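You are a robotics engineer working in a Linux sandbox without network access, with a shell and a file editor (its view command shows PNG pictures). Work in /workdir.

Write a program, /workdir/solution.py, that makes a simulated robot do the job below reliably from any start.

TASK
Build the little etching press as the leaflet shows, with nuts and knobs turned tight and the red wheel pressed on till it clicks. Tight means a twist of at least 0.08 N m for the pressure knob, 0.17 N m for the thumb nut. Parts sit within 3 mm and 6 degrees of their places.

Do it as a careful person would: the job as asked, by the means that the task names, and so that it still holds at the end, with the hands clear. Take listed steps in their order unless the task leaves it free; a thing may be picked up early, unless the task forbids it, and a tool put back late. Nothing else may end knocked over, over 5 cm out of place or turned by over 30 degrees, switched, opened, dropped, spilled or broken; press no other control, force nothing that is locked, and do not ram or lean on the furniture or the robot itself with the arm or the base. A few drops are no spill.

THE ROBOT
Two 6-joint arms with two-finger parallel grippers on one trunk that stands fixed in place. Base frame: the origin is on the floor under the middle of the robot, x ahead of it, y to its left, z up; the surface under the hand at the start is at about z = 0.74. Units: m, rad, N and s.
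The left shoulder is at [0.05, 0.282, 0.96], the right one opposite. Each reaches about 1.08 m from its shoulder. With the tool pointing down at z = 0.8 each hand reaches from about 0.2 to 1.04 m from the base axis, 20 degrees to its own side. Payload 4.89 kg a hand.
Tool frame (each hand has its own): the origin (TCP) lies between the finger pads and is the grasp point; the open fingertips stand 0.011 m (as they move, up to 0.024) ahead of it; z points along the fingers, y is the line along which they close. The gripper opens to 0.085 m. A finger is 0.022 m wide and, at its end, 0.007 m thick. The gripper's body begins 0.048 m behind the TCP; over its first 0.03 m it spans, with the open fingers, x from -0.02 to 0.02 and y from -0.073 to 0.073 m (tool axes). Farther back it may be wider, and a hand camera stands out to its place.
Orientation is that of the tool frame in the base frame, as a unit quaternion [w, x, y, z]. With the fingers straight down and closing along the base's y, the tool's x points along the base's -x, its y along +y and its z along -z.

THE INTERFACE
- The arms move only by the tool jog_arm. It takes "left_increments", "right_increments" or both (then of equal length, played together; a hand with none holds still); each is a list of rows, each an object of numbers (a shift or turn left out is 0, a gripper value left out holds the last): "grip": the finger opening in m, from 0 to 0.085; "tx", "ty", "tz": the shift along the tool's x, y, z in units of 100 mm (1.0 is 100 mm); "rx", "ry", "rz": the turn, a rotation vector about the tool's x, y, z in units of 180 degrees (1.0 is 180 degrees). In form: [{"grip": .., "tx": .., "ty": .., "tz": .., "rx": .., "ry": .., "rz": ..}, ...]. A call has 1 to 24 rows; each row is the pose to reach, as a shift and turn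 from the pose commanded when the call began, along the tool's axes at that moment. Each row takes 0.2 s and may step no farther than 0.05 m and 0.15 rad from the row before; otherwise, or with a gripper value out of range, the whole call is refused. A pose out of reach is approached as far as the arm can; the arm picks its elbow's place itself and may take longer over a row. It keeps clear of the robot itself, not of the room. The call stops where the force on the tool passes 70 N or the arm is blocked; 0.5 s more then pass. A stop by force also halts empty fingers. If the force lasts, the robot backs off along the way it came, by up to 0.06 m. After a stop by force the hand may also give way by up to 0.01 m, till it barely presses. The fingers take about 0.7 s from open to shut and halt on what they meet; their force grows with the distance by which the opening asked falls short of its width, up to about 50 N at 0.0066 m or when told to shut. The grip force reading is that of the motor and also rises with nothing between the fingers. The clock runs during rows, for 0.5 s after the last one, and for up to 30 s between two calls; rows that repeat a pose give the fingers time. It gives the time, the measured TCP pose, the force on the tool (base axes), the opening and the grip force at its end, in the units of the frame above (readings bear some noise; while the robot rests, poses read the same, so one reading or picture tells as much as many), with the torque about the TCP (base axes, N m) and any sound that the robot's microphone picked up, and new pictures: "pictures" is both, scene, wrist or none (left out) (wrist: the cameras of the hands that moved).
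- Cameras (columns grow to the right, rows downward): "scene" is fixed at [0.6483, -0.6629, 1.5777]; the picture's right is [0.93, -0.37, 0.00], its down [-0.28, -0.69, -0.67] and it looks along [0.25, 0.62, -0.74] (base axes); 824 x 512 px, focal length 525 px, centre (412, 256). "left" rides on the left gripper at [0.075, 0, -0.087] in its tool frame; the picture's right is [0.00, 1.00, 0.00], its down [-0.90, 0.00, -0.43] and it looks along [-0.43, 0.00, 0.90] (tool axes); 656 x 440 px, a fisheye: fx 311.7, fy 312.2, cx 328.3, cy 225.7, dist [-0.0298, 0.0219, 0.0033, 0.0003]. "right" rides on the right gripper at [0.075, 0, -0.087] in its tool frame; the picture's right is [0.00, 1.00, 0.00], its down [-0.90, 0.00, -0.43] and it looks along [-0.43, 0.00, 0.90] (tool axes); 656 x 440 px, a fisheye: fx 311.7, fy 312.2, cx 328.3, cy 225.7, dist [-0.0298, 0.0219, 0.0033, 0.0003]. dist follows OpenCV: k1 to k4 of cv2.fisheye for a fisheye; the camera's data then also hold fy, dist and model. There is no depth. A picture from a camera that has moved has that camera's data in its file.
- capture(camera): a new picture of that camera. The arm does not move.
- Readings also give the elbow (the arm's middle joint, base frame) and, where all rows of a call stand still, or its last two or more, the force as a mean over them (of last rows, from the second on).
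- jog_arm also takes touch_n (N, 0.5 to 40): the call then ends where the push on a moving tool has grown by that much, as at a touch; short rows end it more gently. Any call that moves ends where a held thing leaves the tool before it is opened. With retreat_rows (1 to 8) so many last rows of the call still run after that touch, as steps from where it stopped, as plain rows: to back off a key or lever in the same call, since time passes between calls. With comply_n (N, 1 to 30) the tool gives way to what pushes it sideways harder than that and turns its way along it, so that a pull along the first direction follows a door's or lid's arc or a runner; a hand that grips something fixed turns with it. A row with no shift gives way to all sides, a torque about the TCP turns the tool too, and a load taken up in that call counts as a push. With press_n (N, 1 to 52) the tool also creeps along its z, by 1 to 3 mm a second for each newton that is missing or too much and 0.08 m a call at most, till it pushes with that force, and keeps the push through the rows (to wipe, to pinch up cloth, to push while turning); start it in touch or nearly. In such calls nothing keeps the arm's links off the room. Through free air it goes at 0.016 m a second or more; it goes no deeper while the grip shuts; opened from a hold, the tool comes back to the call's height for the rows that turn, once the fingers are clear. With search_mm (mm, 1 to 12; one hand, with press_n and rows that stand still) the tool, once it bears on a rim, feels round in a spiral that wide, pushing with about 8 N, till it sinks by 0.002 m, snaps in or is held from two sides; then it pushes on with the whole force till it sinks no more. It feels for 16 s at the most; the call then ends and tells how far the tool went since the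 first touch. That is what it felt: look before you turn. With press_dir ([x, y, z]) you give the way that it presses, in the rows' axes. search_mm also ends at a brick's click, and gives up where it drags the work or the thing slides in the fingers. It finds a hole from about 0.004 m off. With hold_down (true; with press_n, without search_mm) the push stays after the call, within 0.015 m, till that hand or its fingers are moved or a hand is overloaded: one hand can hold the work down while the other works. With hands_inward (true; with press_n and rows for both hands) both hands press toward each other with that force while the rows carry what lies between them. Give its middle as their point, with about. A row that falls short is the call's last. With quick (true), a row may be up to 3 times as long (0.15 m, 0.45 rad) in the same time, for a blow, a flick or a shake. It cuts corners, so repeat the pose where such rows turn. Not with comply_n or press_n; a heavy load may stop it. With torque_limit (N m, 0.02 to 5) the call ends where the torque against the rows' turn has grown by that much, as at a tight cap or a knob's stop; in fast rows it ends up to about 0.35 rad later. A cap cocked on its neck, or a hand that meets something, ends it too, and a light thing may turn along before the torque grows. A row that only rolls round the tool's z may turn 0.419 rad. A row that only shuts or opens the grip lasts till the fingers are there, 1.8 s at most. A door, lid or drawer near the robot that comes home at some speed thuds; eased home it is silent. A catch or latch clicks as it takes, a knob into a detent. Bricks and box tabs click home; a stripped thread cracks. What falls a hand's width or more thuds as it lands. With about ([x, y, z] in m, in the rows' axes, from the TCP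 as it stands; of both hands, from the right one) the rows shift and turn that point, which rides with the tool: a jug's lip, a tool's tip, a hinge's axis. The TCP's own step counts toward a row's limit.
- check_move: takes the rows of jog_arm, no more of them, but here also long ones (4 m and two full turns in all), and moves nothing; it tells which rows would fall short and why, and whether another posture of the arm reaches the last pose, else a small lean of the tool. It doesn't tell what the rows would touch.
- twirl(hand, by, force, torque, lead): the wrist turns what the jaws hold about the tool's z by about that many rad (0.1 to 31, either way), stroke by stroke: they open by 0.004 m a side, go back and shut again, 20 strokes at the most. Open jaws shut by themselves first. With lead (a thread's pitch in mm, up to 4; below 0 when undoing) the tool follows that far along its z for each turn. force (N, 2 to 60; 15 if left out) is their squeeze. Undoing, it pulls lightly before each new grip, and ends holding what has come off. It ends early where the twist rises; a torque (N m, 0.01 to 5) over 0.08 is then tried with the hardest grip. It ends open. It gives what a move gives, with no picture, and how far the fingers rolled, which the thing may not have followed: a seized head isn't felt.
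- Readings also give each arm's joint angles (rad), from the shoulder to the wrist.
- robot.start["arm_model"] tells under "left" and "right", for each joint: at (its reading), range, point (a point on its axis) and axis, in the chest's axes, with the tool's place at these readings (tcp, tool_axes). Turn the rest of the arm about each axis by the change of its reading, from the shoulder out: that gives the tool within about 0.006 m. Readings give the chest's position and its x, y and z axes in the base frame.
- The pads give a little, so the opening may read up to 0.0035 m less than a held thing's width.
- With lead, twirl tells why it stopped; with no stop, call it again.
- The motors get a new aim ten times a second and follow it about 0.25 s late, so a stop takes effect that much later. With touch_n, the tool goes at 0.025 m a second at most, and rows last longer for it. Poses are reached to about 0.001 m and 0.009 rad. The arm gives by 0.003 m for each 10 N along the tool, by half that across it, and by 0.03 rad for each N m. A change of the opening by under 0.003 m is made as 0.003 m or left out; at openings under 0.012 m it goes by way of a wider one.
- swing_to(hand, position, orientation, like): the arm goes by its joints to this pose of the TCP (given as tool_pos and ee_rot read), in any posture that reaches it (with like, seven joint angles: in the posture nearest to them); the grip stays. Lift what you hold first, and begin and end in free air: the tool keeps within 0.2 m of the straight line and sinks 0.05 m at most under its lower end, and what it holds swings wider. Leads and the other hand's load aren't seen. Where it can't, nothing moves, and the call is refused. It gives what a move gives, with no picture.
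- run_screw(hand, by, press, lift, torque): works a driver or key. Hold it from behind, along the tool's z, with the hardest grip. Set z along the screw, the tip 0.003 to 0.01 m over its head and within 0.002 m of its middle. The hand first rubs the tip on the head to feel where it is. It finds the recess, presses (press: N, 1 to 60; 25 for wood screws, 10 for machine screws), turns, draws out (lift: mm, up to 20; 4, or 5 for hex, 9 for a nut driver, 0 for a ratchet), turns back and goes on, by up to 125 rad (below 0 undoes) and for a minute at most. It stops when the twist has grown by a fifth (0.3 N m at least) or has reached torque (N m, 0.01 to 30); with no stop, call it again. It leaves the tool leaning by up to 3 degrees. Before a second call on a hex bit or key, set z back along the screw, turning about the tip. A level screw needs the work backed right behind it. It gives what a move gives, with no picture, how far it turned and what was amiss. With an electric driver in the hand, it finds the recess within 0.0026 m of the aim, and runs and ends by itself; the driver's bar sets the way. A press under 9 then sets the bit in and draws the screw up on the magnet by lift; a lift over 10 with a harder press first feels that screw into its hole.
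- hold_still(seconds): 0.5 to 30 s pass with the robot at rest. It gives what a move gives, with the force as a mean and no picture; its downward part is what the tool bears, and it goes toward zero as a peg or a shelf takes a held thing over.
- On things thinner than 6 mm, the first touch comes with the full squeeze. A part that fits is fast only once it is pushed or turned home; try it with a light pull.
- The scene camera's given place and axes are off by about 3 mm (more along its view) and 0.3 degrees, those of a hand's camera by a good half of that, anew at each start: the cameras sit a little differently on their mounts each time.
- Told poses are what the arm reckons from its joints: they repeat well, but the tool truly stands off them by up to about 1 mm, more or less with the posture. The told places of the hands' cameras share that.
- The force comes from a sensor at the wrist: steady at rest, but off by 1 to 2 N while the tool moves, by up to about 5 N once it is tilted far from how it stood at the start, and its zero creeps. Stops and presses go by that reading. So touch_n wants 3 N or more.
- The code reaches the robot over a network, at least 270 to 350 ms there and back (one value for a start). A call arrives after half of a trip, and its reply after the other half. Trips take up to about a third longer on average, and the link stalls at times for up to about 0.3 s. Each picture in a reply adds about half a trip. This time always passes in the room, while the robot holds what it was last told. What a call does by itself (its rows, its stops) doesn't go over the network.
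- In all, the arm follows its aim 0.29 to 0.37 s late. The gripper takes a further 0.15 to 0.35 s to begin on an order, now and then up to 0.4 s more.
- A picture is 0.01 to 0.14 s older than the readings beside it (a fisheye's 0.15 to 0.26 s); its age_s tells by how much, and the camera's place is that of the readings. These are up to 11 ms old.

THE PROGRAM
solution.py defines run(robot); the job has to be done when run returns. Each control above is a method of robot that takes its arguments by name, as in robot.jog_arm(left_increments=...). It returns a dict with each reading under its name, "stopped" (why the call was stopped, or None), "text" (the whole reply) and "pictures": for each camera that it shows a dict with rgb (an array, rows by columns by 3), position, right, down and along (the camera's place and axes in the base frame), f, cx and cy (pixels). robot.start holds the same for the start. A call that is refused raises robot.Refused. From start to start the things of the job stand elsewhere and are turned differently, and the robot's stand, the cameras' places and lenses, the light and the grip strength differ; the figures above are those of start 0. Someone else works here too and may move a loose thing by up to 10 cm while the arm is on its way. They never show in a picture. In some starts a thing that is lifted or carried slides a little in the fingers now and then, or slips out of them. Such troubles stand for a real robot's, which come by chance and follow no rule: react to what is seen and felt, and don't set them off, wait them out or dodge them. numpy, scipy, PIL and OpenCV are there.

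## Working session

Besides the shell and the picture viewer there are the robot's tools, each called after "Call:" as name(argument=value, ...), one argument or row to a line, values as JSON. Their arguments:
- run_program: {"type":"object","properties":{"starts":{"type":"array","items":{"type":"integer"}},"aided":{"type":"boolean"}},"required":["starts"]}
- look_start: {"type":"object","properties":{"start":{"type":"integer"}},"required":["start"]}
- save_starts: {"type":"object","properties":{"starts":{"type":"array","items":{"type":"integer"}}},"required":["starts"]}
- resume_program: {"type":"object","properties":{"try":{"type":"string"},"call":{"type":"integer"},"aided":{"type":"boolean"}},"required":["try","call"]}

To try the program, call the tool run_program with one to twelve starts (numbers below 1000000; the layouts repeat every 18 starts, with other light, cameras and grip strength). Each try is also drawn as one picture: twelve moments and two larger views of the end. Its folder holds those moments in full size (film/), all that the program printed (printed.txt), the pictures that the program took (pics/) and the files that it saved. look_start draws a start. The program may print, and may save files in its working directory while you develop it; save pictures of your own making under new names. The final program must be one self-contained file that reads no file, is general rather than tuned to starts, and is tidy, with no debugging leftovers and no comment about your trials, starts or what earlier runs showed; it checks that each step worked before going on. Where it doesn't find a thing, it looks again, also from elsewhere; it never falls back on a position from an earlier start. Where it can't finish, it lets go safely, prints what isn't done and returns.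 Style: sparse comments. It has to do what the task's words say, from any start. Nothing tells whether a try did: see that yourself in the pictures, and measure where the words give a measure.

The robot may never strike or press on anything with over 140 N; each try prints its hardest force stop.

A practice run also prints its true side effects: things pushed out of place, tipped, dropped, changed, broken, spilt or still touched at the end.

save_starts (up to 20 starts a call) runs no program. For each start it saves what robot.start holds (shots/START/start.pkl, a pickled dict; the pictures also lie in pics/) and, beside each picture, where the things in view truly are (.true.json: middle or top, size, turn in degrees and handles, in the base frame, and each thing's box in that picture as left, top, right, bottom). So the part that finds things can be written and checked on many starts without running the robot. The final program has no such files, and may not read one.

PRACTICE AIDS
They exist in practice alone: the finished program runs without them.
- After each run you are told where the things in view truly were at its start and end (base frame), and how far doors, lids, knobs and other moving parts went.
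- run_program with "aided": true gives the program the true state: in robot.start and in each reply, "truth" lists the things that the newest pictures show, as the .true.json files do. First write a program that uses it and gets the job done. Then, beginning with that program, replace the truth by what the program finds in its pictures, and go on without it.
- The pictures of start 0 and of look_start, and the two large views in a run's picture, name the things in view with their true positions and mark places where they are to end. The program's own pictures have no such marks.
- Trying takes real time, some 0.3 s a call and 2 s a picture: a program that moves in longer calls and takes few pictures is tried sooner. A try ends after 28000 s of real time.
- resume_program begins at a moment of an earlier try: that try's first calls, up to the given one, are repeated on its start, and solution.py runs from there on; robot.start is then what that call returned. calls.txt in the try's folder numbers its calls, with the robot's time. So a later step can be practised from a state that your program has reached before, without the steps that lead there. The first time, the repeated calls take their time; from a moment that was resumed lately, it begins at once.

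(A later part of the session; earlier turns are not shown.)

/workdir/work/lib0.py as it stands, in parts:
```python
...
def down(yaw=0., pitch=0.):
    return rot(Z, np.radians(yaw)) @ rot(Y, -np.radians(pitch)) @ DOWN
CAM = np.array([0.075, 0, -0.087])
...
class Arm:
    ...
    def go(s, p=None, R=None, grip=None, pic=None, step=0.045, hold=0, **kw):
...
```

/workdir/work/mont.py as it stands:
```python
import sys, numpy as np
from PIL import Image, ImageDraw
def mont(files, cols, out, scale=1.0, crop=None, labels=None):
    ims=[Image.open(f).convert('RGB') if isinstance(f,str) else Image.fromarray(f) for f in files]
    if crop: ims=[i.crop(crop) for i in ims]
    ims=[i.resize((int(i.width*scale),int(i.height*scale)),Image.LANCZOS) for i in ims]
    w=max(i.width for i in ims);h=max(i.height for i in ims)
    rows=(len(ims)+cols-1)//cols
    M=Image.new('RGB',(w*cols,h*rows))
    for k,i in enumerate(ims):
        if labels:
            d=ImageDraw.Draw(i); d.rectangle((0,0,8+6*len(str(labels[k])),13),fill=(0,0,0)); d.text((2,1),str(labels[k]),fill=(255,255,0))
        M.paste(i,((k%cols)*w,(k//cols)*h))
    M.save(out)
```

Call:
run_program(
  starts=[0],
  aided=true,
)

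```text
start 0: the program ran to its end; ended at 30 s after 12 calls; force stops 0; side effects: none; picture: runs/002_start0/film.png
truly, at the start (base frame, m): drive roller middle [0.906, -0.111, 0.765], turned -90.0 degrees; top roller middle [0.915, -0.181, 0.765], turned -90.0 degrees; press bed middle [0.867, 0.33, 0.761], turned -90.0 degrees; grey press felt middle [0.778, 0.33, 0.759], turned -90.0 degrees; cream press felt middle [0.693, 0.33, 0.759], turned -90.0 degrees; side frame middle [0.95, 0.395, 0.809], turned -90.0 degrees; bearing block middle [0.745, -0.048, 0.76], turned 136.0 degrees; bridge bar middle [0.818, -0.132, 0.755], turned 93.0 degrees; side frame middle [0.95, 0.26, 0.809], turned -90.0 degrees; bearing block middle [0.707, 0.101, 0.76], turned 94.0 degrees; bridge bar middle [0.782, -0.307, 0.755], turned 95.0 degrees; thumb nut middle [0.631, 0.046, 0.749], turned -87.0 degrees; thumb nut middle [0.67, -0.113, 0.755], turned 125.0 degrees; thumb nut middle [0.749, -0.224, 0.755], turned -90.0 degrees; thumb nut middle [0.843, -0.231, 0.755], turned -8.0 degrees; pressure knob middle [0.69, -0.23, 0.774], turned -90.0 degrees
truly, at the end (base frame, m): drive roller middle [0.906, -0.111, 0.765], turned -90.0 degrees; top roller middle [0.915, -0.181, 0.765], turned -90.0 degrees; press bed middle [0.867, 0.33, 0.761], turned -90.0 degrees; grey press felt middle [0.778, 0.33, 0.759], turned -90.0 degrees; cream press felt middle [0.693, 0.33, 0.759], turned -90.0 degrees; side frame middle [0.95, 0.395, 0.809], turned -90.0 degrees; bearing block middle [0.745, -0.048, 0.76], turned 136.0 degrees; bridge bar middle [0.818, -0.132, 0.755], turned 93.0 degrees; side frame middle [0.95, 0.26, 0.809], turned -90.0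 degrees; bearing block middle [0.707, 0.101, 0.76], turned 94.0 degrees; bridge bar middle [0.782, -0.307, 0.755], turned 95.0 degrees; thumb nut middle [0.631, 0.046, 0.749], turned -87.0 degrees; thumb nut middle [0.67, -0.113, 0.755], turned 125.0 degrees; thumb nut middle [0.749, -0.224, 0.755], turned -90.0 degrees; thumb nut middle [0.843, -0.231, 0.755], turned -8.0 degrees; pressure knob middle [0.69, -0.23, 0.774], turned -90.0 degrees
time_s: 2.1
left_tool_pos: [0.6048, 0.2459, 1.0204]
left_ee_rot: [0.0, 0.0, 1.0, 0.0]
left_wrist_force: [0.3, -0.1, -0.2]
left_wrist_torque: [0.02, 0.05, 0.01]
left_width: 0.0853
left_finger_force: 0.0
left_joint angles: [0.073, 0.192, 0.0, 1.676, 1.868, 1.571, 0.073]
left_elbow: [0.141, 0.4071, 1.3772]
right_tool_pos: [0.85, -0.2001, 1.0495]
right_ee_rot: [0.172, 0.001, 0.985, -0.002]
right_wrist_force: [-0.6, 0.2, 0.0]
right_wrist_torque: [-0.03, -0.09, 0.03]
right_width: 0.0853
right_finger_force: 0.1
right_joint angles: [0.12, 0.623, 0.0, 1.105, 2.072, 1.614, 0.115]
right_elbow: [0.306, -0.3831, 1.305]
right joints allow a turn about the tool's z of: [2.793, -3.142]
chest position: [0.0001, -0.0, 0.9601]
chest axes: [[1.0, 0.0001, 0.0], [-0.0001, 1.0, -0.0001], [0.0, 0.0001, 1.0]]
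dict_keys(['stopped', 'text', 'time_s', 'left_tool_pos', 'left_ee_rot', 'left_wrist_force', 'left_wrist_torque', 'left_width', 'left_finger_force', 'left_joint angles', 'left_elbow', 'right_tool_pos', 'right_ee_rot', 'right_wrist_force', 'right_wrist_torque', 'right_width', 'right_finger_force', 'right_joint angles', 'right_elbow', "right joints allow a turn about the tool's z of", 'chest position', 'chest axes', 'truth', 'pictures'])
look right [1.1, -0.15, 0.86] 0.33 0 30 err [-0.0006  0.0003 -0.0001] q [0.175 0.846 0.    0.908 2.271 1.656 0.15 ] t 4.3
look right [0.84, 0.07, 0.78] 0.3 0 -15 err [-0.0586 -0.066   0.022 ] q [0.353 1.187 0.    0.045 1.056 1.504 0.344] t 14.9
look right [0.9, -0.15, 0.77] 0.22 0 -15 err [-0.0517 -0.0659  0.0266] q [0.082 1.047 0.    0.539 1.398 1.553 0.079] t 17.4
look right [0.9, -0.28, 0.77] 0.2 0 -15 err [-0.0505 -0.0661  0.0268] q [-0.072  0.986  0.     0.707  1.504  1.583 -0.072] t 19.6
look right [0.7, -0.28, 0.76] 0.2 0 -15 err [-0.049  -0.066   0.0123] q [-0.093  0.517  0.     1.613  1.941  1.588 -0.094] t 22.0
look left [0.95, 0.33, 0.82] 0.25 0 0 err [-0.0007 -0.0002 -0.0003] q [-0.051  1.011  0.     0.522  1.531  1.571 -0.051] t 27.5
look left [0.78, 0.33, 0.76] 0.3 0 -15 err [-0.0003 -0.0003  0.0002] q [-0.056  0.744  0.     0.986  1.47   1.587 -0.054] t 29.6
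```

```bash
cd /workdir; ls -R runs/002_start0 | head -80; cat runs/002_start0/calls.txt | cut -c1-300
```

```text
runs/002_start0:
calls.txt
film
film.png
pics
printed.txt
solution.py

runs/002_start0/film:
00_0s.png
01_2s.png
02_2s.png
03_10s.png
04_10s.png
05_15s.png
06_15s.png
07_22s.png
08_22s.png
09_27s.png
10_27s.png
11_30s.png

runs/002_start0/pics:
000_left.json
000_left.png
000_right.json
000_right.png
000_scene.json
000_scene.png
001_right.json
001_right.png
001_scene.json
001_scene.png
002_right.json
002_right.png
003_right.json
003_right.png
004_right.json
004_right.png
007_right.json
007_right.png
009_right.json
009_right.png
010_right.json
010_right.png
011_right.json
011_right.png
014_left.json
014_left.png
016_left.json
016_left.png
1 2.1 s jog_arm
2 4.3 s jog_arm
3 7.0 s jog_arm
4 9.7 s jog_arm
5 12.5 s jog_arm
6 14.9 s jog_arm
7 17.4 s jog_arm
8 19.6 s jog_arm
9 22.0 s jog_arm
10 24.6 s jog_arm
11 27.5 s jog_arm
12 29.6 s jog_arm
```

```bash
cd /workdir; python3 -c "
import sys; sys.path.insert(0,'work')
from mont import mont
p='runs/002_start0/pics/'
mont([p+f'00{i}_right.png' for i in (1,2,3,4)],2,'work/m.png',1.3)
"
```

```text
(no output)
```

View /workdir/work/m.png

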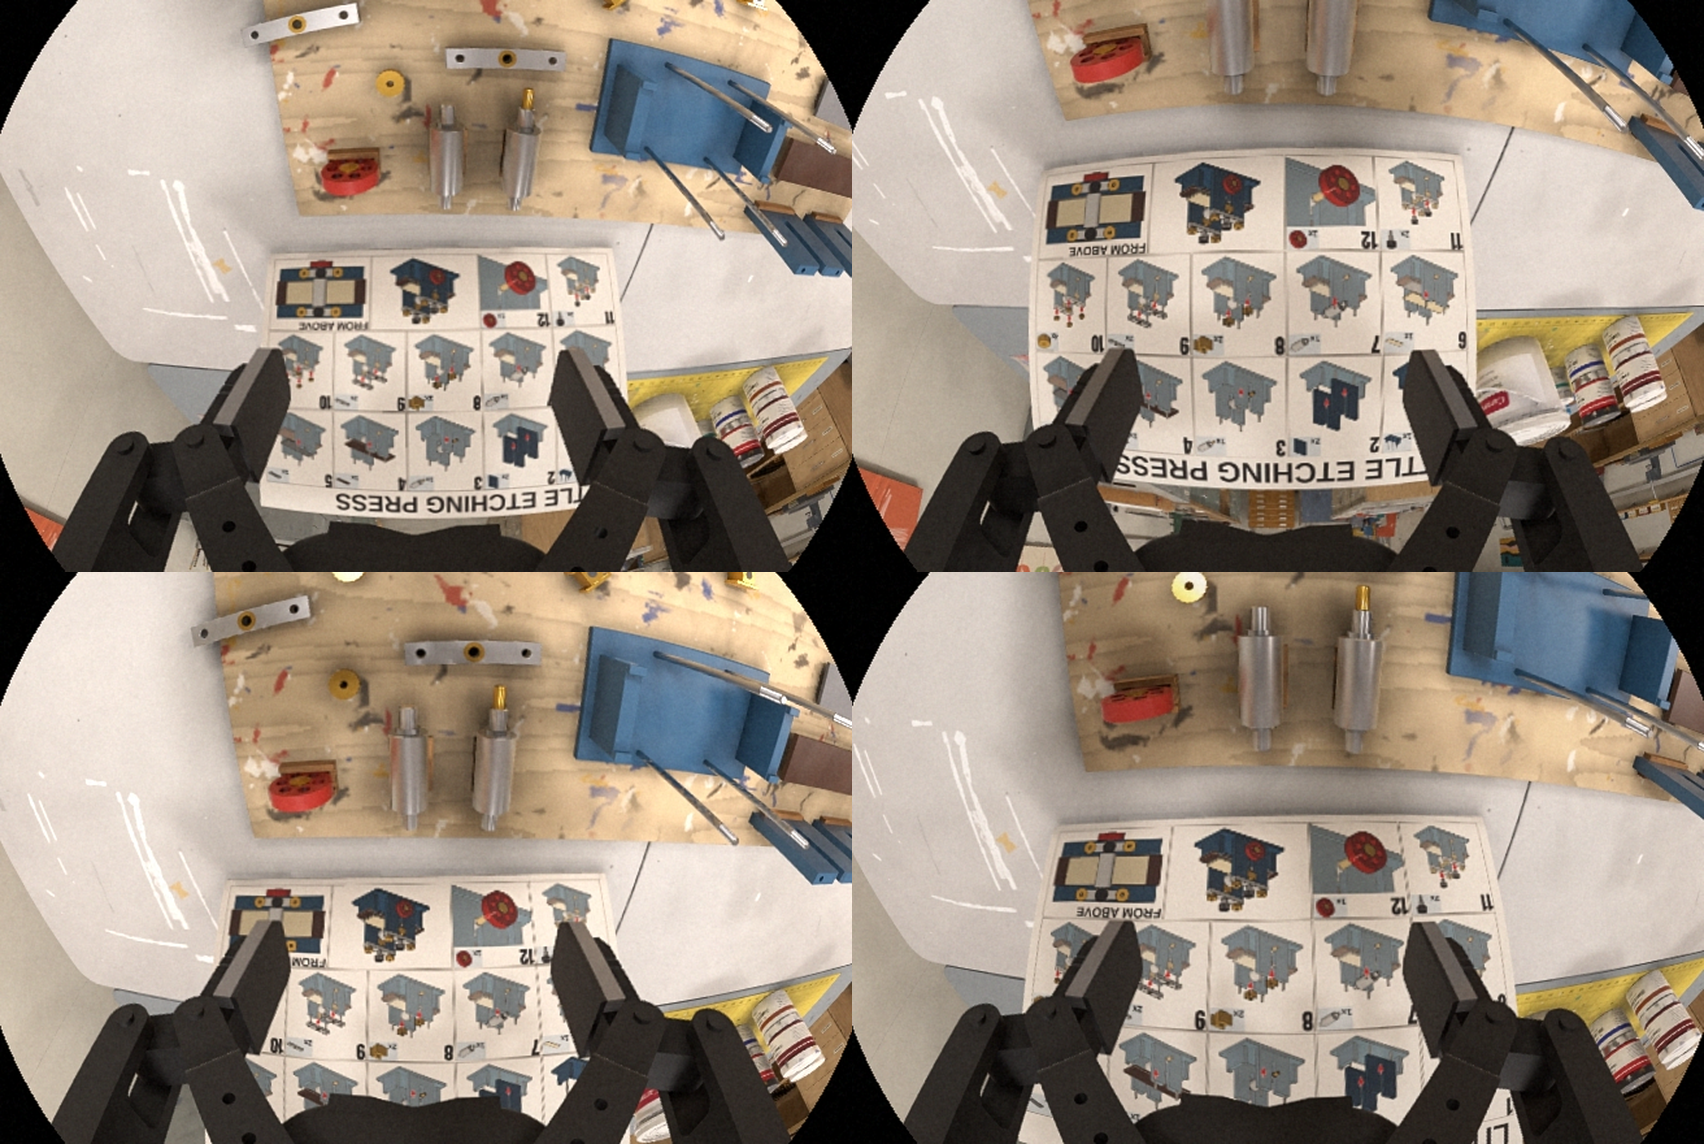

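```bash
cd /workdir; python3 -c "
import sys; sys.path.insert(0,'work')
from mont import mont
p='runs/002_start0/pics/'
mont([p+'007_right.png',p+'009_right.png',p+'010_right.png',p+'011_right.png',p+'014_left.png',p+'016_left.png'],2,'work/m.png',1.2)
"
```

```text
(no output)
```

View /workdir/work/m.png

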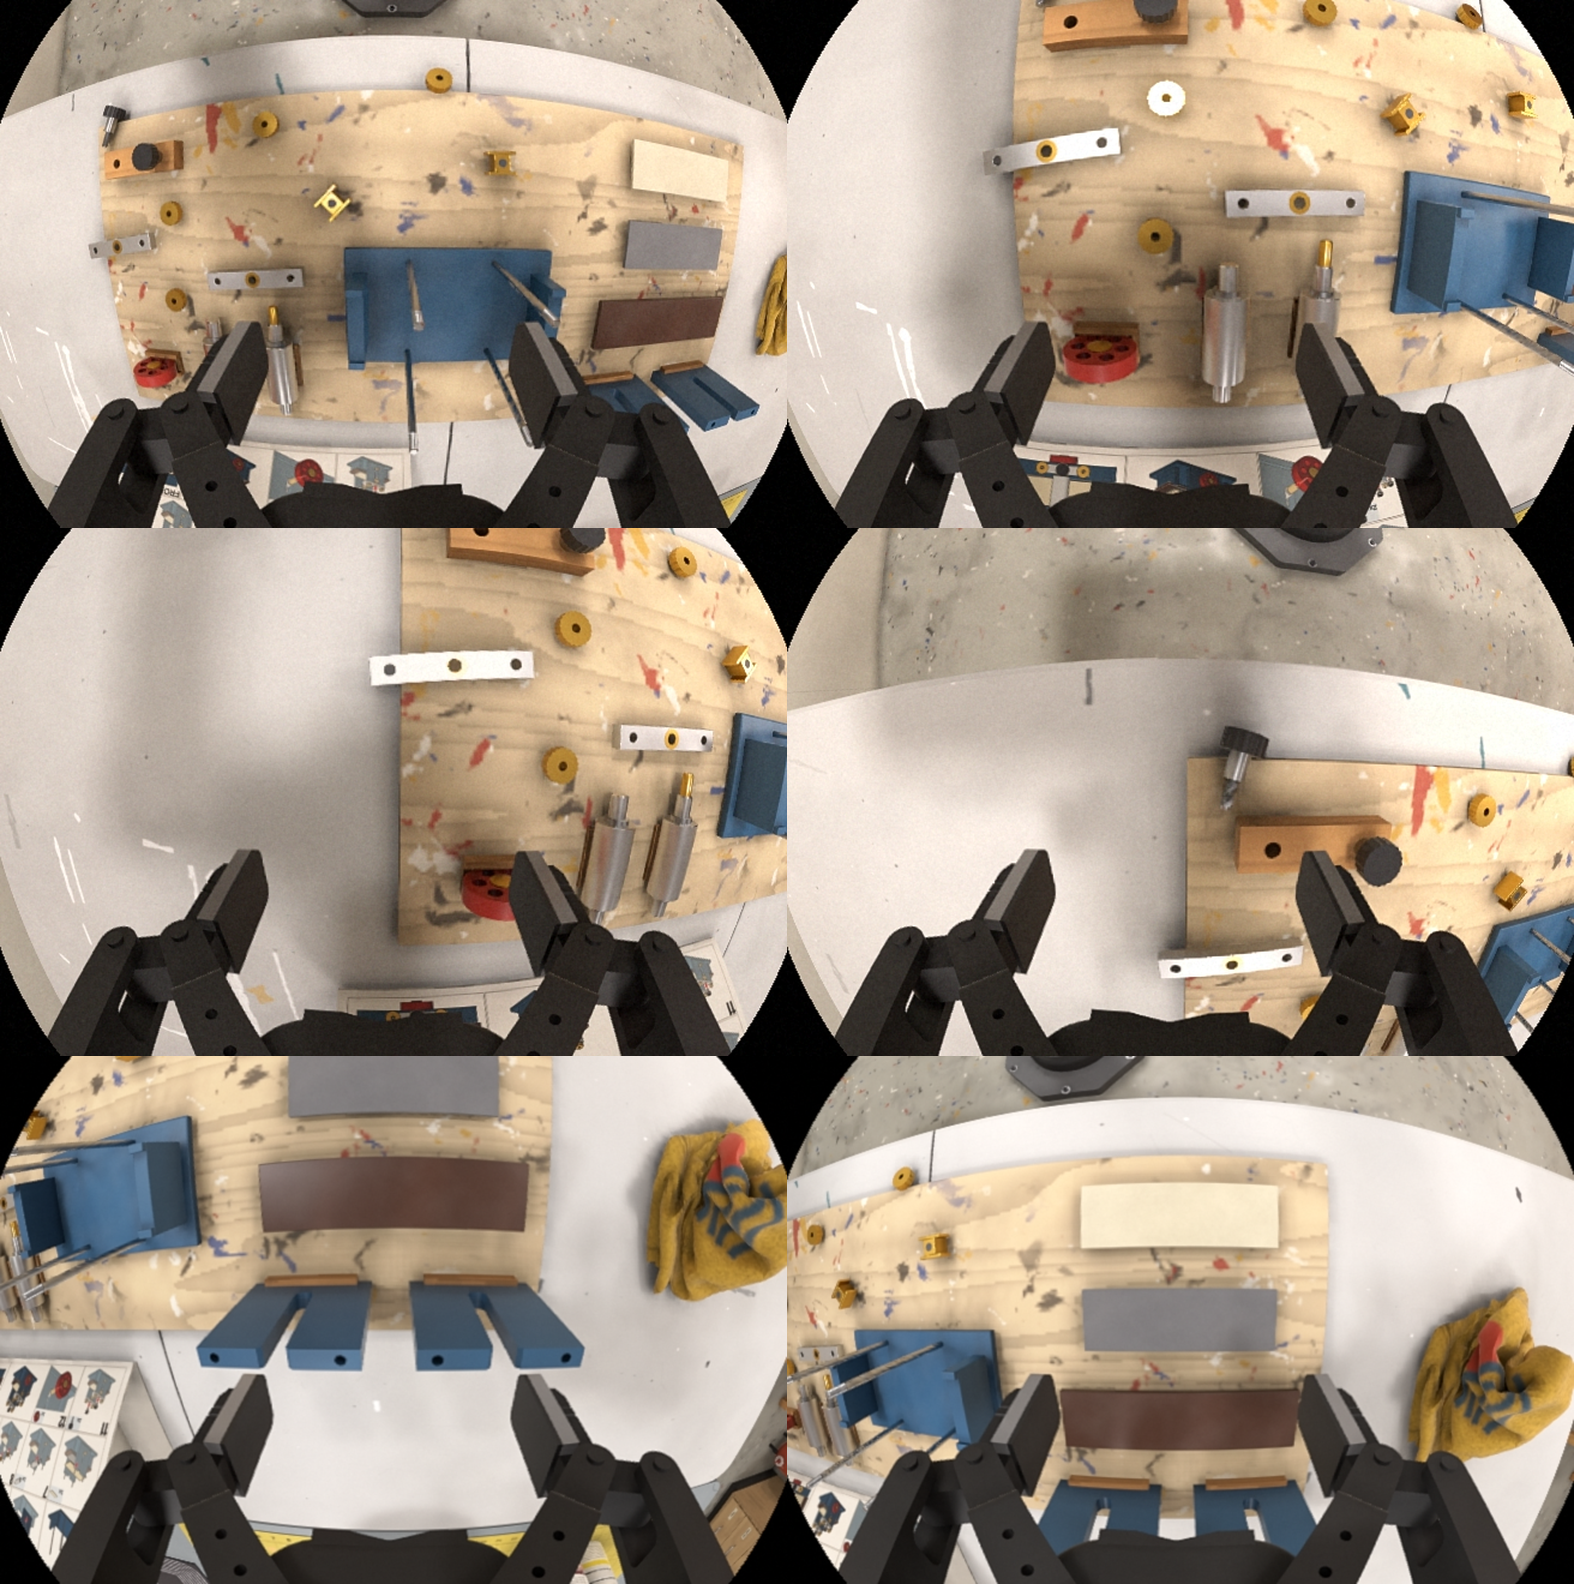

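```bash
cd /workdir; cat > work/cam.py <<'E'
import numpy as np, cv2, json
from PIL import Image, ImageDraw
class View:
    def __init__(s, d, rgb=None):
        s.rgb = d['rgb'] if rgb is None else rgb
        s.c = np.array(d['position'], float)
        M = np.array([d['right'], d['down'], d['along']], float).T
        u, _, vt = np.linalg.svd(M); s.R = u @ vt
        s.fx = d['f']; s.fy = d.get('fy', d['f']); s.cx = d['cx']; s.cy = d['cy']
        s.k = np.array(d['dist']) if d.get('model') == 'fisheye' else None
    def project(s, P):
        q = (np.asarray(P, float) - s.c) @ s.R
        if s.k is None:
            return np.stack([s.fx * q[..., 0] / q[..., 2] + s.cx, s.fy * q[..., 1] / q[..., 2] + s.cy], -1)
        r = np.hypot(q[..., 0], q[..., 1]) + 1e-12
        t = np.arctan2(r, q[..., 2]); t2 = t * t
        d = t * (1 + t2 * (s.k[0] + t2 * (s.k[1] + t2 * (s.k[2] + t2 * s.k[3])))) / r
        return np.stack([s.fx * q[..., 0] * d + s.cx, s.fy * q[..., 1] * d + s.cy], -1)
    def ray(s, uv):
        uv = np.asarray(uv, float)
        x = (uv[..., 0] - s.cx) / s.fx; y = (uv[..., 1] - s.cy) / s.fy
        if s.k is None:
            d = np.stack([x, y, np.ones_like(x)], -1); d /= np.linalg.norm(d, axis=-1, keepdims=True)
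        else:
            r = np.hypot(x, y) + 1e-12; t = r.copy()
            for _ in range(8):
                t2 = t * t; t = r / (1 + t2 * (s.k[0] + t2 * (s.k[1] + t2 * (s.k[2] + t2 * s.k[3]))))
            d = np.stack([x / r * np.sin(t), y / r * np.sin(t), np.cos(t)], -1)
        return d @ s.R.T
    def at_z(s, uv, z):
        d = s.ray(uv); return s.c + d * ((z - s.c[2]) / d[..., 2])[..., None]
    def plane(s, o, ex, ey, w, h, res, interp=cv2.INTER_CUBIC):
        a, b = np.meshgrid(np.arange(-w / 2, w / 2, res), np.arange(-h / 2, h / 2, res))
        P = np.asarray(o) + a[..., None] * np.asarray(ex) + b[..., None] * np.asarray(ey)
        m = s.project(P).astype(np.float32)
        return cv2.remap(s.rgb, m[..., 0], m[..., 1], interp)
def load(p):
    p = p.replace('.png', '')
    return View(json.load(open(p + '.json')), np.array(Image.open(p + '.png').convert('RGB')))
def tri(obs):
    A = np.zeros((3, 3)); b = np.zeros(3)
    for v, uv in obs:
        d = v.ray(uv); M = np.eye(3) - np.outer(d, d); A += M; b += M @ v.c
    P = np.linalg.solve(A, b)
    return P, [float(np.linalg.norm(v.project(P) - uv)) for v, uv in obs]
E
python3 - <<'E'
import sys; sys.path.insert(0,'/workdir/work')
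from cam import *
s0=load('/workdir/shots/0/pics/000_scene'); s2=load('/workdir/shots/2/pics/000_scene'); s4=load('/workdir/shots/4/pics/000_scene')
for a,b,c in [((537,129),(544,672-512),(583,1150-1024)),((699,289),(692,822-512),(823,1275-1024)),((569,411),(576,941-512),(695,1421-1024)),((457,246),(469,793-512),(521,1277-1024))]:
    print(tri([(s0,a),(s2,b),(s4,c)]))
import pickle
for i in range(18):
    s=pickle.load(open(f'/workdir/shots/{i}/start.pkl','rb'))
    print(i,s['left_tool_pos'],s['left_ee_rot'],s['right_tool_pos'],s['right_ee_rot'],s['chest position'],s['pictures']['scene']['position'],s['pictures']['scene']['f'],s['pictures']['left']['f'],s['pictures']['right']['f'], s['pictures']['right']['dist'])
E
```

```text
(array([ 1.13919256, -0.05102185,  1.03613204]), [16.448975288181096, 10.00259365751316, 10.301139232197137])
(array([ 1.09951908, -0.48045821,  1.08595166]), [45.27400229371784, 15.568083459288998, 22.91315199526516])
(array([ 1.00634058, -0.44611878,  0.79284739]), [26.876037934421994, 9.342595191931316, 17.8999284812139])
(array([ 0.97531649, -0.09563866,  0.84306366]), [16.849322522259744, 11.324405641271664, 5.618817334106875])
0 [0.6048, 0.2458, 1.0203] [0.0, 0.0, 1.0, 0.0] [0.6182, -0.2343, 1.061] [0.0, 0.001, 1.0, 0.0] [0.0001, -0.0001, 0.9601] [ 0.6483 -0.6629  1.5777] 524.8 311.7 311.7 [-0.0298  0.0219  0.0033  0.0003]
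1 [0.6072, 0.2634, 1.0136] [0.0, 0.0, 1.0, 0.0] [0.6517, -0.2841, 1.0441] [0.0, 0.0, 1.0, 0.0] [-0.0, 0.0, 0.9601] [ 0.6749 -0.9077  1.4092] 636.1 311.7 311.7 [-0.0298  0.0219  0.0033  0.0003]
2 [0.5425, 0.2741, 1.0886] [0.0, 0.0, 1.0, 0.0] [0.5348, -0.1683, 1.0821] [0.0, 0.0, 1.0, 0.0] [0.0001, 0.0001, 0.9598] [ 0.4713 -0.9178  1.8252] 703.4 311.7 311.7 [-0.0298  0.0219  0.0033  0.0003]
3 [0.689, 0.3873, 1.0549] [0.0, 0.0, 1.0, 0.0] [0.5442, -0.1342, 1.0854] [0.0, 0.0, 1.0, 0.001] [-0.0, 0.0001, 0.9602] [0.1748 0.7185 1.9545] 703.4 311.7 311.7 [-0.0298  0.0219  0.0033  0.0003]
4 [0.5744, 0.2576, 1.0547] [-0.001, 0.001, 1.0, 0.0] [0.3882, -0.611, 1.0064] [0.0, 0.0, 1.0, 0.0] [0.0001, -0.0001, 0.9599] [ 0.2774 -0.7263  1.6778] 686.0 311.7 311.7 [-0.0298  0.0219  0.0033  0.0003]
5 [0.5649, 0.1974, 1.0018] [0.0, 0.0, 1.0, 0.0] [0.6612, -0.2847, 1.0412] [0.0, 0.001, 1.0, 0.001] [0.0, 0.0001, 0.96] [ 0.2899 -1.0757  1.665 ] 703.4 311.7 311.7 [-0.0298  0.0219  0.0033  0.0003]
6 [0.5551, 0.4067, 1.0867] [0.0, 0.0, 1.0, 0.0] [0.5869, -0.1299, 1.0337] [0.0, 0.0, 1.0, 0.0] [0.0001, -0.0001, 0.96] [ 0.3433 -0.9456  1.6158] 703.4 311.7 311.7 [-0.0298  0.0219  0.0033  0.0003]
7 [0.6751, 0.3202, 1.0532] [-0.001, -0.001, 1.0, 0.0] [0.5329, -0.1745, 1.0212] [0.0, 0.0, 1.0, 0.0] [-0.0, 0.0, 0.9599] [ 0.342  -0.6727  1.3982] 605.3 311.7 311.7 [-0.0298  0.0219  0.0033  0.0003]
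8 [0.6136, 0.3721, 1.0504] [0.0, -0.001, 1.0, 0.0] [0.5923, -0.1721, 1.0089] [0.0, -0.001, 1.0, 0.0] [-0.0, 0.0, 0.9602] [0.4145 0.8649 1.4189] 648.8 311.7 311.7 [-0.0298  0.0219  0.0033  0.0003]
9 [0.6575, 0.3152, 1.0775] [0.001, 0.001, 1.0, -0.001] [0.5519, -0.0972, 1.045] [0.0, 0.0, 1.0, 0.0] [0.0, -0.0001, 0.96] [ 0.4723 -0.639   2.0132] 703.4 311.7 311.7 [-0.0298  0.0219  0.0033  0.0003]
10 [0.5624, 0.3102, 1.0528] [0.0, 0.0, 1.0, 0.0] [0.541, -0.1457, 1.0959] [0.0, 0.0, 1.0, 0.0] [0.0, 0.0001, 0.9601] [ 0.5608 -0.7522  1.519 ] 579.1 311.7 311.7 [-0.0298  0.0219  0.0033  0.0003]
11 [0.5476, 0.1208, 1.0949] [0.0, 0.0, 1.0, 0.0] [0.5581, -0.369, 1.0304] [0.001, -0.001, 1.0, -0.002] [0.0001, -0.0, 0.9601] [0.3651 0.9505 1.7304] 703.4 311.7 311.7 [-0.0298  0.0219  0.0033  0.0003]
12 [0.647, 0.1706, 1.0686] [0.0, -0.002, 1.0, -0.001] [0.5629, -0.243, 1.0465] [0.0, 0.0, 1.0, 0.0] [-0.0, 0.0001, 0.96] [ 0.5847 -0.7813  1.6048] 589.3 311.7 311.7 [-0.0298  0.0219  0.0033  0.0003]
13 [0.5991, 0.254, 1.0822] [0.001, -0.001, 1.0, 0.0] [0.5368, -0.161, 1.076] [0.0, 0.0, 1.0, 0.0] [-0.0001, 0.0, 0.96] [ 0.53   -0.6154  1.5623] 628.9 311.7 311.7 [-0.0298  0.0219  0.0033  0.0003]
14 [0.4994, 0.3213, 1.032] [0.0, 0.0, 1.0, 0.0] [0.5865, -0.1187, 1.0917] [0.0, 0.0, 1.0, 0.0] [-0.0, -0.0002, 0.96] [ 0.5048 -0.7083  1.4643] 652.8 311.7 311.7 [-0.0298  0.0219  0.0033  0.0003]
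15 [0.5938, 0.1953, 1.0646] [0.0, 0.0, 1.0, 0.0] [0.5836, -0.2766, 1.0577] [0.0, 0.0, 1.0, 0.0] [0.0002, 0.0001, 0.9598] [ 0.6005 -0.8049  1.4602] 588.8 311.7 311.7 [-0.0298  0.0219  0.0033  0.0003]
16 [0.6864, 0.269, 1.0517] [0.0, 0.0, 1.0, 0.0] [0.6973, -0.3251, 1.017] [0.0, 0.0, 1.0, 0.0] [-0.0001, -0.0, 0.9599] [ 0.5163 -1.1397  1.7207] 703.4 311.7 311.7 [-0.0298  0.0219  0.0033  0.0003]
17 [0.5265, 0.19, 1.0956] [-0.001, 0.0, 1.0, 0.0] [0.5822, -0.3496, 1.0421] [0.0, 0.0, 1.0, 0.0] [0.0002, -0.0, 0.9601] [0.5454 0.5629 1.6867] 537.4 311.7 311.7 [-0.0298  0.0219  0.0033  0.0003]
```

```bash
cd /workdir; python3 - <<'E'
import sys; sys.path.insert(0,'/workdir/work')
from cam import *
p='/workdir/runs/002_start0/pics/'
s0=load(p+'000_scene'); a=load(p+'001_right'); b=load(p+'002_right')
print(tri([(s0,(457,246)),(a,(471,192)),(b,(469,114))]))
print(tri([(s0,(569,411)),(a,(208,196)),(b,(147,129))]))
print(tri([(s0,(699,289)),(a,(203,391))]))
import pickle
np.set_printoptions(precision=4,suppress=True)
for i in (0,4,8):
    s=pickle.load(open(f'/workdir/shots/{i}/start.pkl','rb'))
    for h in ('left','right'):
        m=s['arm_model'][h]
        from scipy.spatial.transform import Rotation as Rot
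        # zero configuration
        P=np.array(m['point']);A=np.array(m['axis']);t=np.array(m['tcp']);T=np.array(m['tool_axes']).T
        for j in range(7):
            if j==2: continue
            Rr=Rot.from_rotvec(A[j]*-m['at'][j]).as_matrix()
            o=P[j].copy()
            P[j+1:]=(P[j+1:]-o)@Rr.T+o;A[j+1:]=A[j+1:]@Rr.T;t=Rr@(t-o)+o;T=Rr@T
        if i==0: print(h);print(P);print(A);print(T)
        print(t)
E
```

```text
(array([1.02204021, 0.01620801, 0.75830425]), [0.662775234299715, 2.5060809284337466, 3.8475194778579684])
(array([ 1.04282883, -0.39025405,  0.746132  ]), [0.40102757784881904, 1.7882195561938832, 1.6959345843942808])
(array([ 1.1898424 , -0.38613642,  1.0067002 ]), [2.2636302648821864, 2.140087773580693])
left
[[0.06   0.42   0.    ]
 [0.06   0.282  0.    ]
 [0.06   0.282  0.    ]
 [0.06   0.413  0.425 ]
 [0.06   0.413  0.8169]
 [0.06   0.286  0.8169]
 [0.16   0.1859 0.8169]]
[[ 0.      0.     -1.    ]
 [ 0.      1.      0.    ]
 [ 0.      0.      0.    ]
 [ 0.      1.      0.    ]
 [-0.     -1.     -0.    ]
 [ 1.     -0.      0.0001]
 [ 0.0001  1.      0.0001]]
[[-1.      0.0001 -0.0001]
 [ 0.0001  0.0001 -1.    ]
 [-0.0001 -1.     -0.0001]]
[0.1599 0.0439 0.8169]
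right
[[ 0.06   -0.42    0.    ]
 [ 0.06   -0.282   0.    ]
 [ 0.06   -0.282   0.    ]
 [ 0.0601 -0.413   0.4251]
 [ 0.0602 -0.413   0.817 ]
 [ 0.0603 -0.286   0.817 ]
 [ 0.1602 -0.186   0.817 ]]
[[ 0.      0.      1.    ]
 [-0.      1.      0.    ]
 [ 0.      0.      0.    ]
 [-0.      1.      0.    ]
 [ 0.     -1.      0.    ]
 [-1.     -0.      0.0002]
 [-0.0001  1.     -0.0001]]
[[-1.      0.0003 -0.0001]
 [-0.0001  0.0001  1.    ]
 [ 0.0003  1.     -0.0001]]
[ 0.1602 -0.044   0.817 ]
[0.1601 0.0439 0.817 ]
[ 0.1599 -0.0439  0.8171]
[0.1601 0.0439 0.817 ]
[ 0.1599 -0.0439  0.817 ]
```

```bash
cd /workdir; cat > work/kin.py <<'E'
import numpy as np
from scipy.spatial.transform import Rotation as Rot
def rotm(a, t):
    x, y, z = a; c, s = np.cos(t), np.sin(t); C = 1 - c
    return np.array([[c+x*x*C, x*y*C-z*s, x*z*C+y*s],[y*x*C+z*s, c+y*y*C, y*z*C-x*s],[z*x*C-y*s, z*y*C+x*s, c+z*z*C]])
class Kin:
    def __init__(s, start, name):
        m = start['arm_model'][name]; k = [0, 1, 3, 4, 5, 6]
        s.c = np.array(start['chest position']); s.k = k
        s.at = np.array(m['at'])[k]; s.P = np.array(m['point'])[k] + s.c
        s.A = np.array(m['axis'])[k]; s.A /= np.linalg.norm(s.A, axis=1)[:, None]
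        s.t = np.array(m['tcp']) + s.c; s.T = np.array(m['tool_axes']).T
        s.lo, s.hi = np.array(m['range'])[k].T
    def fk(s, q):
        R = np.eye(3); t = np.zeros(3); P = []; A = []
        for j in range(6):
            P.append(R @ s.P[j] + t); A.append(R @ s.A[j])
            r = rotm(s.A[j], q[j] - s.at[j]); t = t + R @ (s.P[j] - r @ s.P[j]); R = R @ r
        return R @ s.t + t, R @ s.T, np.array(P), np.array(A)
    def ik(s, p, R, q=None):
        q = s.at.copy() if q is None else np.array(q, float)
        for i in range(60):
            t, T, P, A = s.fk(q)
            e = np.r_[p - t, Rot.from_matrix(R @ T.T).as_rotvec() * 0.3]
            if np.linalg.norm(e) < 1e-5: break
            J = np.vstack([np.cross(A, t - P).T, A.T * 0.3])
            d = np.linalg.solve(J.T @ J + 1e-4 * np.eye(6), J.T @ e)
            q = np.clip(q + d * min(1, 0.4 / np.abs(d).max()), s.lo, s.hi)
        return q, np.linalg.norm(e)
E
python3 - <<'E'
import sys; sys.path.insert(0,'/workdir/work')
from cam import *; from kin import *; from lib0 import *
np.set_printoptions(precision=3,suppress=True)
s=pickle.load(open('/workdir/shots/0/start.pkl','rb'))
K=Kin(s,'right')
o=np.array([1.022,0.016,0.75]); ex=np.array([1.043,-0.39,0.746])-o; ey=np.array([1.19,-0.386,1.007])-np.array([1.043,-0.39,0.746])
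n=np.cross(ex,ey); n/=np.linalg.norm(n); print(n)
for v in (0.15,0.45,0.73):
  for u in (0.1,0.3,0.5,0.7,0.9):
    c=o+ex*u+ey*v+n*0.135
    R=down(10*(1-u),55)
    p=c-R@CAM
    q,e=K.ik(p,R)
    tips=[p+R@np.array([x,y,0.012]) for x in (-.011,.011) for y in (-.05,.05)]
    body=[p+R@np.array([x,y,z]) for x in (-.04,.04) for y in (-.073,.073) for z in (-0.048,-0.1)]
    print(u,v,p,c,q,round(e,4),round(min((t-o)@n for t in tips),3),round(min((t-o)@n for t in body),3))
p='/workdir/runs/002_start0/pics/'
a=load(p+'007_right'); b=load(p+'001_right'); c=load(p+'014_left')
print(a.at_z(np.array([[410,263],[497,263],[408,350],[487,348]])/1.2,0.757))
E
```

```text
[-0.87  -0.05   0.491]
0.1 0.15 [ 1.042 -0.013  0.867] [ 0.929 -0.031  0.855] [0.292 1.444 0.359 2.758 1.681 0.078] 0.0 0.024 0.079
0.3 0.15 [ 1.046 -0.098  0.866] [ 0.933 -0.112  0.854] [0.201 1.316 0.632 2.907 1.636 0.045] 0.0 0.025 0.081
0.5 0.15 [ 1.051 -0.183  0.865] [ 0.937 -0.193  0.853] [0.106 1.248 0.779 2.987 1.586 0.011] 0.0 0.027 0.083
0.7 0.15 [ 1.055 -0.268  0.864] [ 0.941 -0.274  0.853] [ 0.009  1.211  0.862  3.033  1.535 -0.025] 0.0 0.028 0.085
0.9 0.15 [ 1.06  -0.354  0.863] [ 0.946 -0.356  0.852] [-0.089  1.195  0.897  3.05   1.484 -0.061] 0.0 0.026 0.082
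0.1 0.45 [ 1.086 -0.012  0.945] [ 0.973 -0.03   0.933] [0.277 1.701 0.035 2.286 1.664 0.068] 0.0324 0.024 0.079
0.3 0.45 [ 1.09  -0.097  0.944] [ 0.977 -0.111  0.932] [0.192 1.533 0.035 2.467 1.628 0.04 ] 0.0429 0.025 0.081
0.5 0.45 [ 1.095 -0.182  0.943] [ 0.981 -0.192  0.932] [0.102 1.321 0.417 2.697 1.583 0.009] 0.0 0.027 0.083
0.7 0.45 [ 1.1   -0.267  0.942] [ 0.985 -0.273  0.931] [ 0.01   1.258  0.549  2.766  1.536 -0.024] 0.0 0.028 0.085
0.9 0.45 [ 1.104 -0.352  0.942] [ 0.99  -0.354  0.93 ] [-0.083  1.235  0.598  2.79   1.489 -0.058] 0.0 0.026 0.082
0.1 0.73 [ 1.127 -0.011  1.018] [ 1.014 -0.028  1.006] [0.267 1.595 0.035 2.156 1.657 0.064] 0.4031 0.024 0.079
0.3 0.73 [ 1.132 -0.096  1.017] [ 1.018 -0.11   1.006] [0.186 1.472 0.035 2.314 1.624 0.038] 0.0779 0.025 0.081
0.5 0.73 [ 1.136 -0.181  1.016] [ 1.022 -0.191  1.005] [0.097 1.62  0.035 2.202 1.575 0.005] 0.0395 0.027 0.083
0.7 0.73 [ 1.141 -0.266  1.016] [ 1.027 -0.272  1.004] [ 0.009  1.614  0.035  2.216  1.532 -0.025] 0.018 0.028 0.085
0.9 0.73 [ 1.145 -0.351  1.015] [ 1.031 -0.353  1.003] [-0.078  1.574  0.035  2.247  1.492 -0.055] 0.0134 0.026 0.082
[[0.8   0.019 0.757]
 [0.8   0.102 0.757]
 [0.889 0.019 0.757]
 [0.889 0.1   0.757]]
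```

```bash
cd /workdir; cat work/lib0.py work/kin.py > solution.py; cat >> solution.py <<'E'

def run(robot):
    L, A = Arm(robot, 'left'), Arm(robot, 'right')
    K = Kin(robot.start, 'right')
    o=np.array([1.022,0.016,0.75]); ex=np.array([1.043,-0.39,0.746])-o; ey=np.array([1.19,-0.386,1.007])-np.array([1.043,-0.39,0.746])
    n=np.cross(ex,ey); n/=np.linalg.norm(n)
    A.go([0.9,-0.3,1.1], down(0,55))
    for v, us in ((0.8,(0.9,0.7,0.5,0.3,0.15)),(0.55,(0.15,0.3,0.5,0.7,0.9)),(0.3,(0.88,0.62,0.38,0.2))):
        for u in us:
            for d in np.arange(0.135,0.3,0.005):
                c=o+ex*u+ey*v+n*d
                R=down(10*(1-u),50)
                p=c-R@CAM
                q,e=K.ik(p,R)
                if e<1e-4 and q[2]>0.25: break
            r=A.go(p,R,pic='wrist',hold=1)
            print(u,v,round(d,3),np.round(A.p-p,4))
    A.go([0.9,-0.3,1.1], down(0,55))
E
```

```text
(no output)
```

Call:
run_program(
  starts=[0],
)

```text
start 0: the program ran to its end; ended at 36 s after 16 calls; force stops 0; side effects: none; picture: runs/003_start0/film.png
truly, at the start (base frame, m): drive roller middle [0.906, -0.111, 0.765], turned -90.0 degrees; top roller middle [0.915, -0.181, 0.765], turned -90.0 degrees; press bed middle [0.867, 0.33, 0.761], turned -90.0 degrees; grey press felt middle [0.778, 0.33, 0.759], turned -90.0 degrees; cream press felt middle [0.693, 0.33, 0.759], turned -90.0 degrees; side frame middle [0.95, 0.395, 0.809], turned -90.0 degrees; bearing block middle [0.745, -0.048, 0.76], turned 136.0 degrees; bridge bar middle [0.818, -0.132, 0.755], turned 93.0 degrees; side frame middle [0.95, 0.26, 0.809], turned -90.0 degrees; bearing block middle [0.707, 0.101, 0.76], turned 94.0 degrees; bridge bar middle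 [0.782, -0.307, 0.755], turned 95.0 degrees; thumb nut middle [0.631, 0.046, 0.749], turned -87.0 degrees; thumb nut middle [0.67, -0.113, 0.755], turned 125.0 degrees; thumb nut middle [0.749, -0.224, 0.755], turned -90.0 degrees; thumb nut middle [0.843, -0.231, 0.755], turned -8.0 degrees; pressure knob middle [0.69, -0.23, 0.774], turned -90.0 degrees
truly, at the end (base frame, m): drive roller middle [0.906, -0.111, 0.765], turned -90.0 degrees; top roller middle [0.915, -0.181, 0.765], turned -90.0 degrees; press bed middle [0.867, 0.33, 0.761], turned -90.0 degrees; grey press felt middle [0.778, 0.33, 0.759], turned -90.0 degrees; cream press felt middle [0.693, 0.33, 0.759], turned -90.0 degrees; side frame middle [0.95, 0.395, 0.809], turned -90.0 degrees; bearing block middle [0.745, -0.048, 0.76], turned 136.0 degrees; bridge bar middle [0.818, -0.132, 0.755], turned 93.0 degrees; side frame middle [0.95, 0.26, 0.809], turned -90.0 degrees; bearing block middle [0.707, 0.101, 0.76], turned 94.0 degrees; bridge bar middle [0.782, -0.307, 0.755], turned 95.0 degrees; thumb nut middle [0.631, 0.046, 0.749], turned -87.0 degrees; thumb nut middle [0.67, -0.113, 0.755], turned 125.0 degrees; thumb nut middle [0.749, -0.224, 0.755], turned -90.0 degrees; thumb nut middle [0.843, -0.231, 0.755], turned -8.0 degrees; pressure knob middle [0.69, -0.23, 0.774], turned -90.0 degrees
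0.9 0.8 0.19 [ 0.0002  0.0006 -0.0003]
0.7 0.8 0.195 [ 0.0002  0.     -0.0002]
0.5 0.8 0.215 [-0.0005  0.001   0.0003]
0.3 0.8 0.24 [-0.0003  0.0009  0.0002]
0.15 0.8 0.27 [-0.0007  0.0003 -0.0003]
0.15 0.55 0.205 [-0.0005  0.0005 -0.0004]
0.3 0.55 0.18 [-0.0005  0.0013  0.0006]
0.5 0.55 0.155 [ 0.0002  0.0009 -0.0007]
0.7 0.55 0.135 [-0.0003  0.0009  0.0005]
0.9 0.55 0.135 [0.     0.0009 0.0005]
0.88 0.3 0.135 [ 0.0003 -0.0001 -0.0002]
0.62 0.3 0.135 [0.     0.0007 0.0004]
0.38 0.3 0.135 [-0.0005  0.0005 -0.0002]
0.2 0.3 0.145 [-0.0002  0.0003  0.0002]
```

```bash
cd /workdir; python3 - <<'E'
import sys,glob; sys.path.insert(0,'/workdir/work')
from cam import *; from mont import mont
fs=sorted(glob.glob('runs/003_start0/pics/*_right.png'))[1:]
o=np.array([1.022,0.016,0.75]); ex=np.array([1.043,-0.39,0.746])-o; ey=np.array([1.19,-0.386,1.007])-np.array([1.043,-0.39,0.746])
vs=[load(f) for f in fs]
ims=[];lab=[]
cells=[(u,0.73) for u in (0.11,0.3,0.5,0.7,0.89)]+[(u,0.45) for u in (0.11,0.3,0.5,0.7,0.89)]+[(u,0.16) for u in (0.11,0.33,0.58,0.85)]
for u,v in cells:
    c=o+ex*u+ey*v
    best=None
    for w in vs:
        px=w.project(c+np.array([[0,0,0]]+[a*ex*0.1+b*ey*0.14 for a in(-1,1) for b in (-1,1)]))
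        if px[:,1].min()<0 or px[:,1].max()>330 or px[:,0].min()<150 or px[:,0].max()>510: continue
        d=np.linalg.norm(c-w.c)+max(0,px[:,1].max()-270)*0.001
        if best is None or d<best[0]: best=(d,w)
    if best is None: print('none',u,v); continue
    ims.append(best[1].plane(c,ex/np.linalg.norm(ex),-ey/np.linalg.norm(ey),0.11,0.1,0.00025))
mont(ims[:8],4,'work/m.png'); mont(ims[8:],3,'work/m2.png',1.2)
E
```

```text
none 0.11 0.16
none 0.33 0.16
none 0.58 0.16
none 0.85 0.16
```

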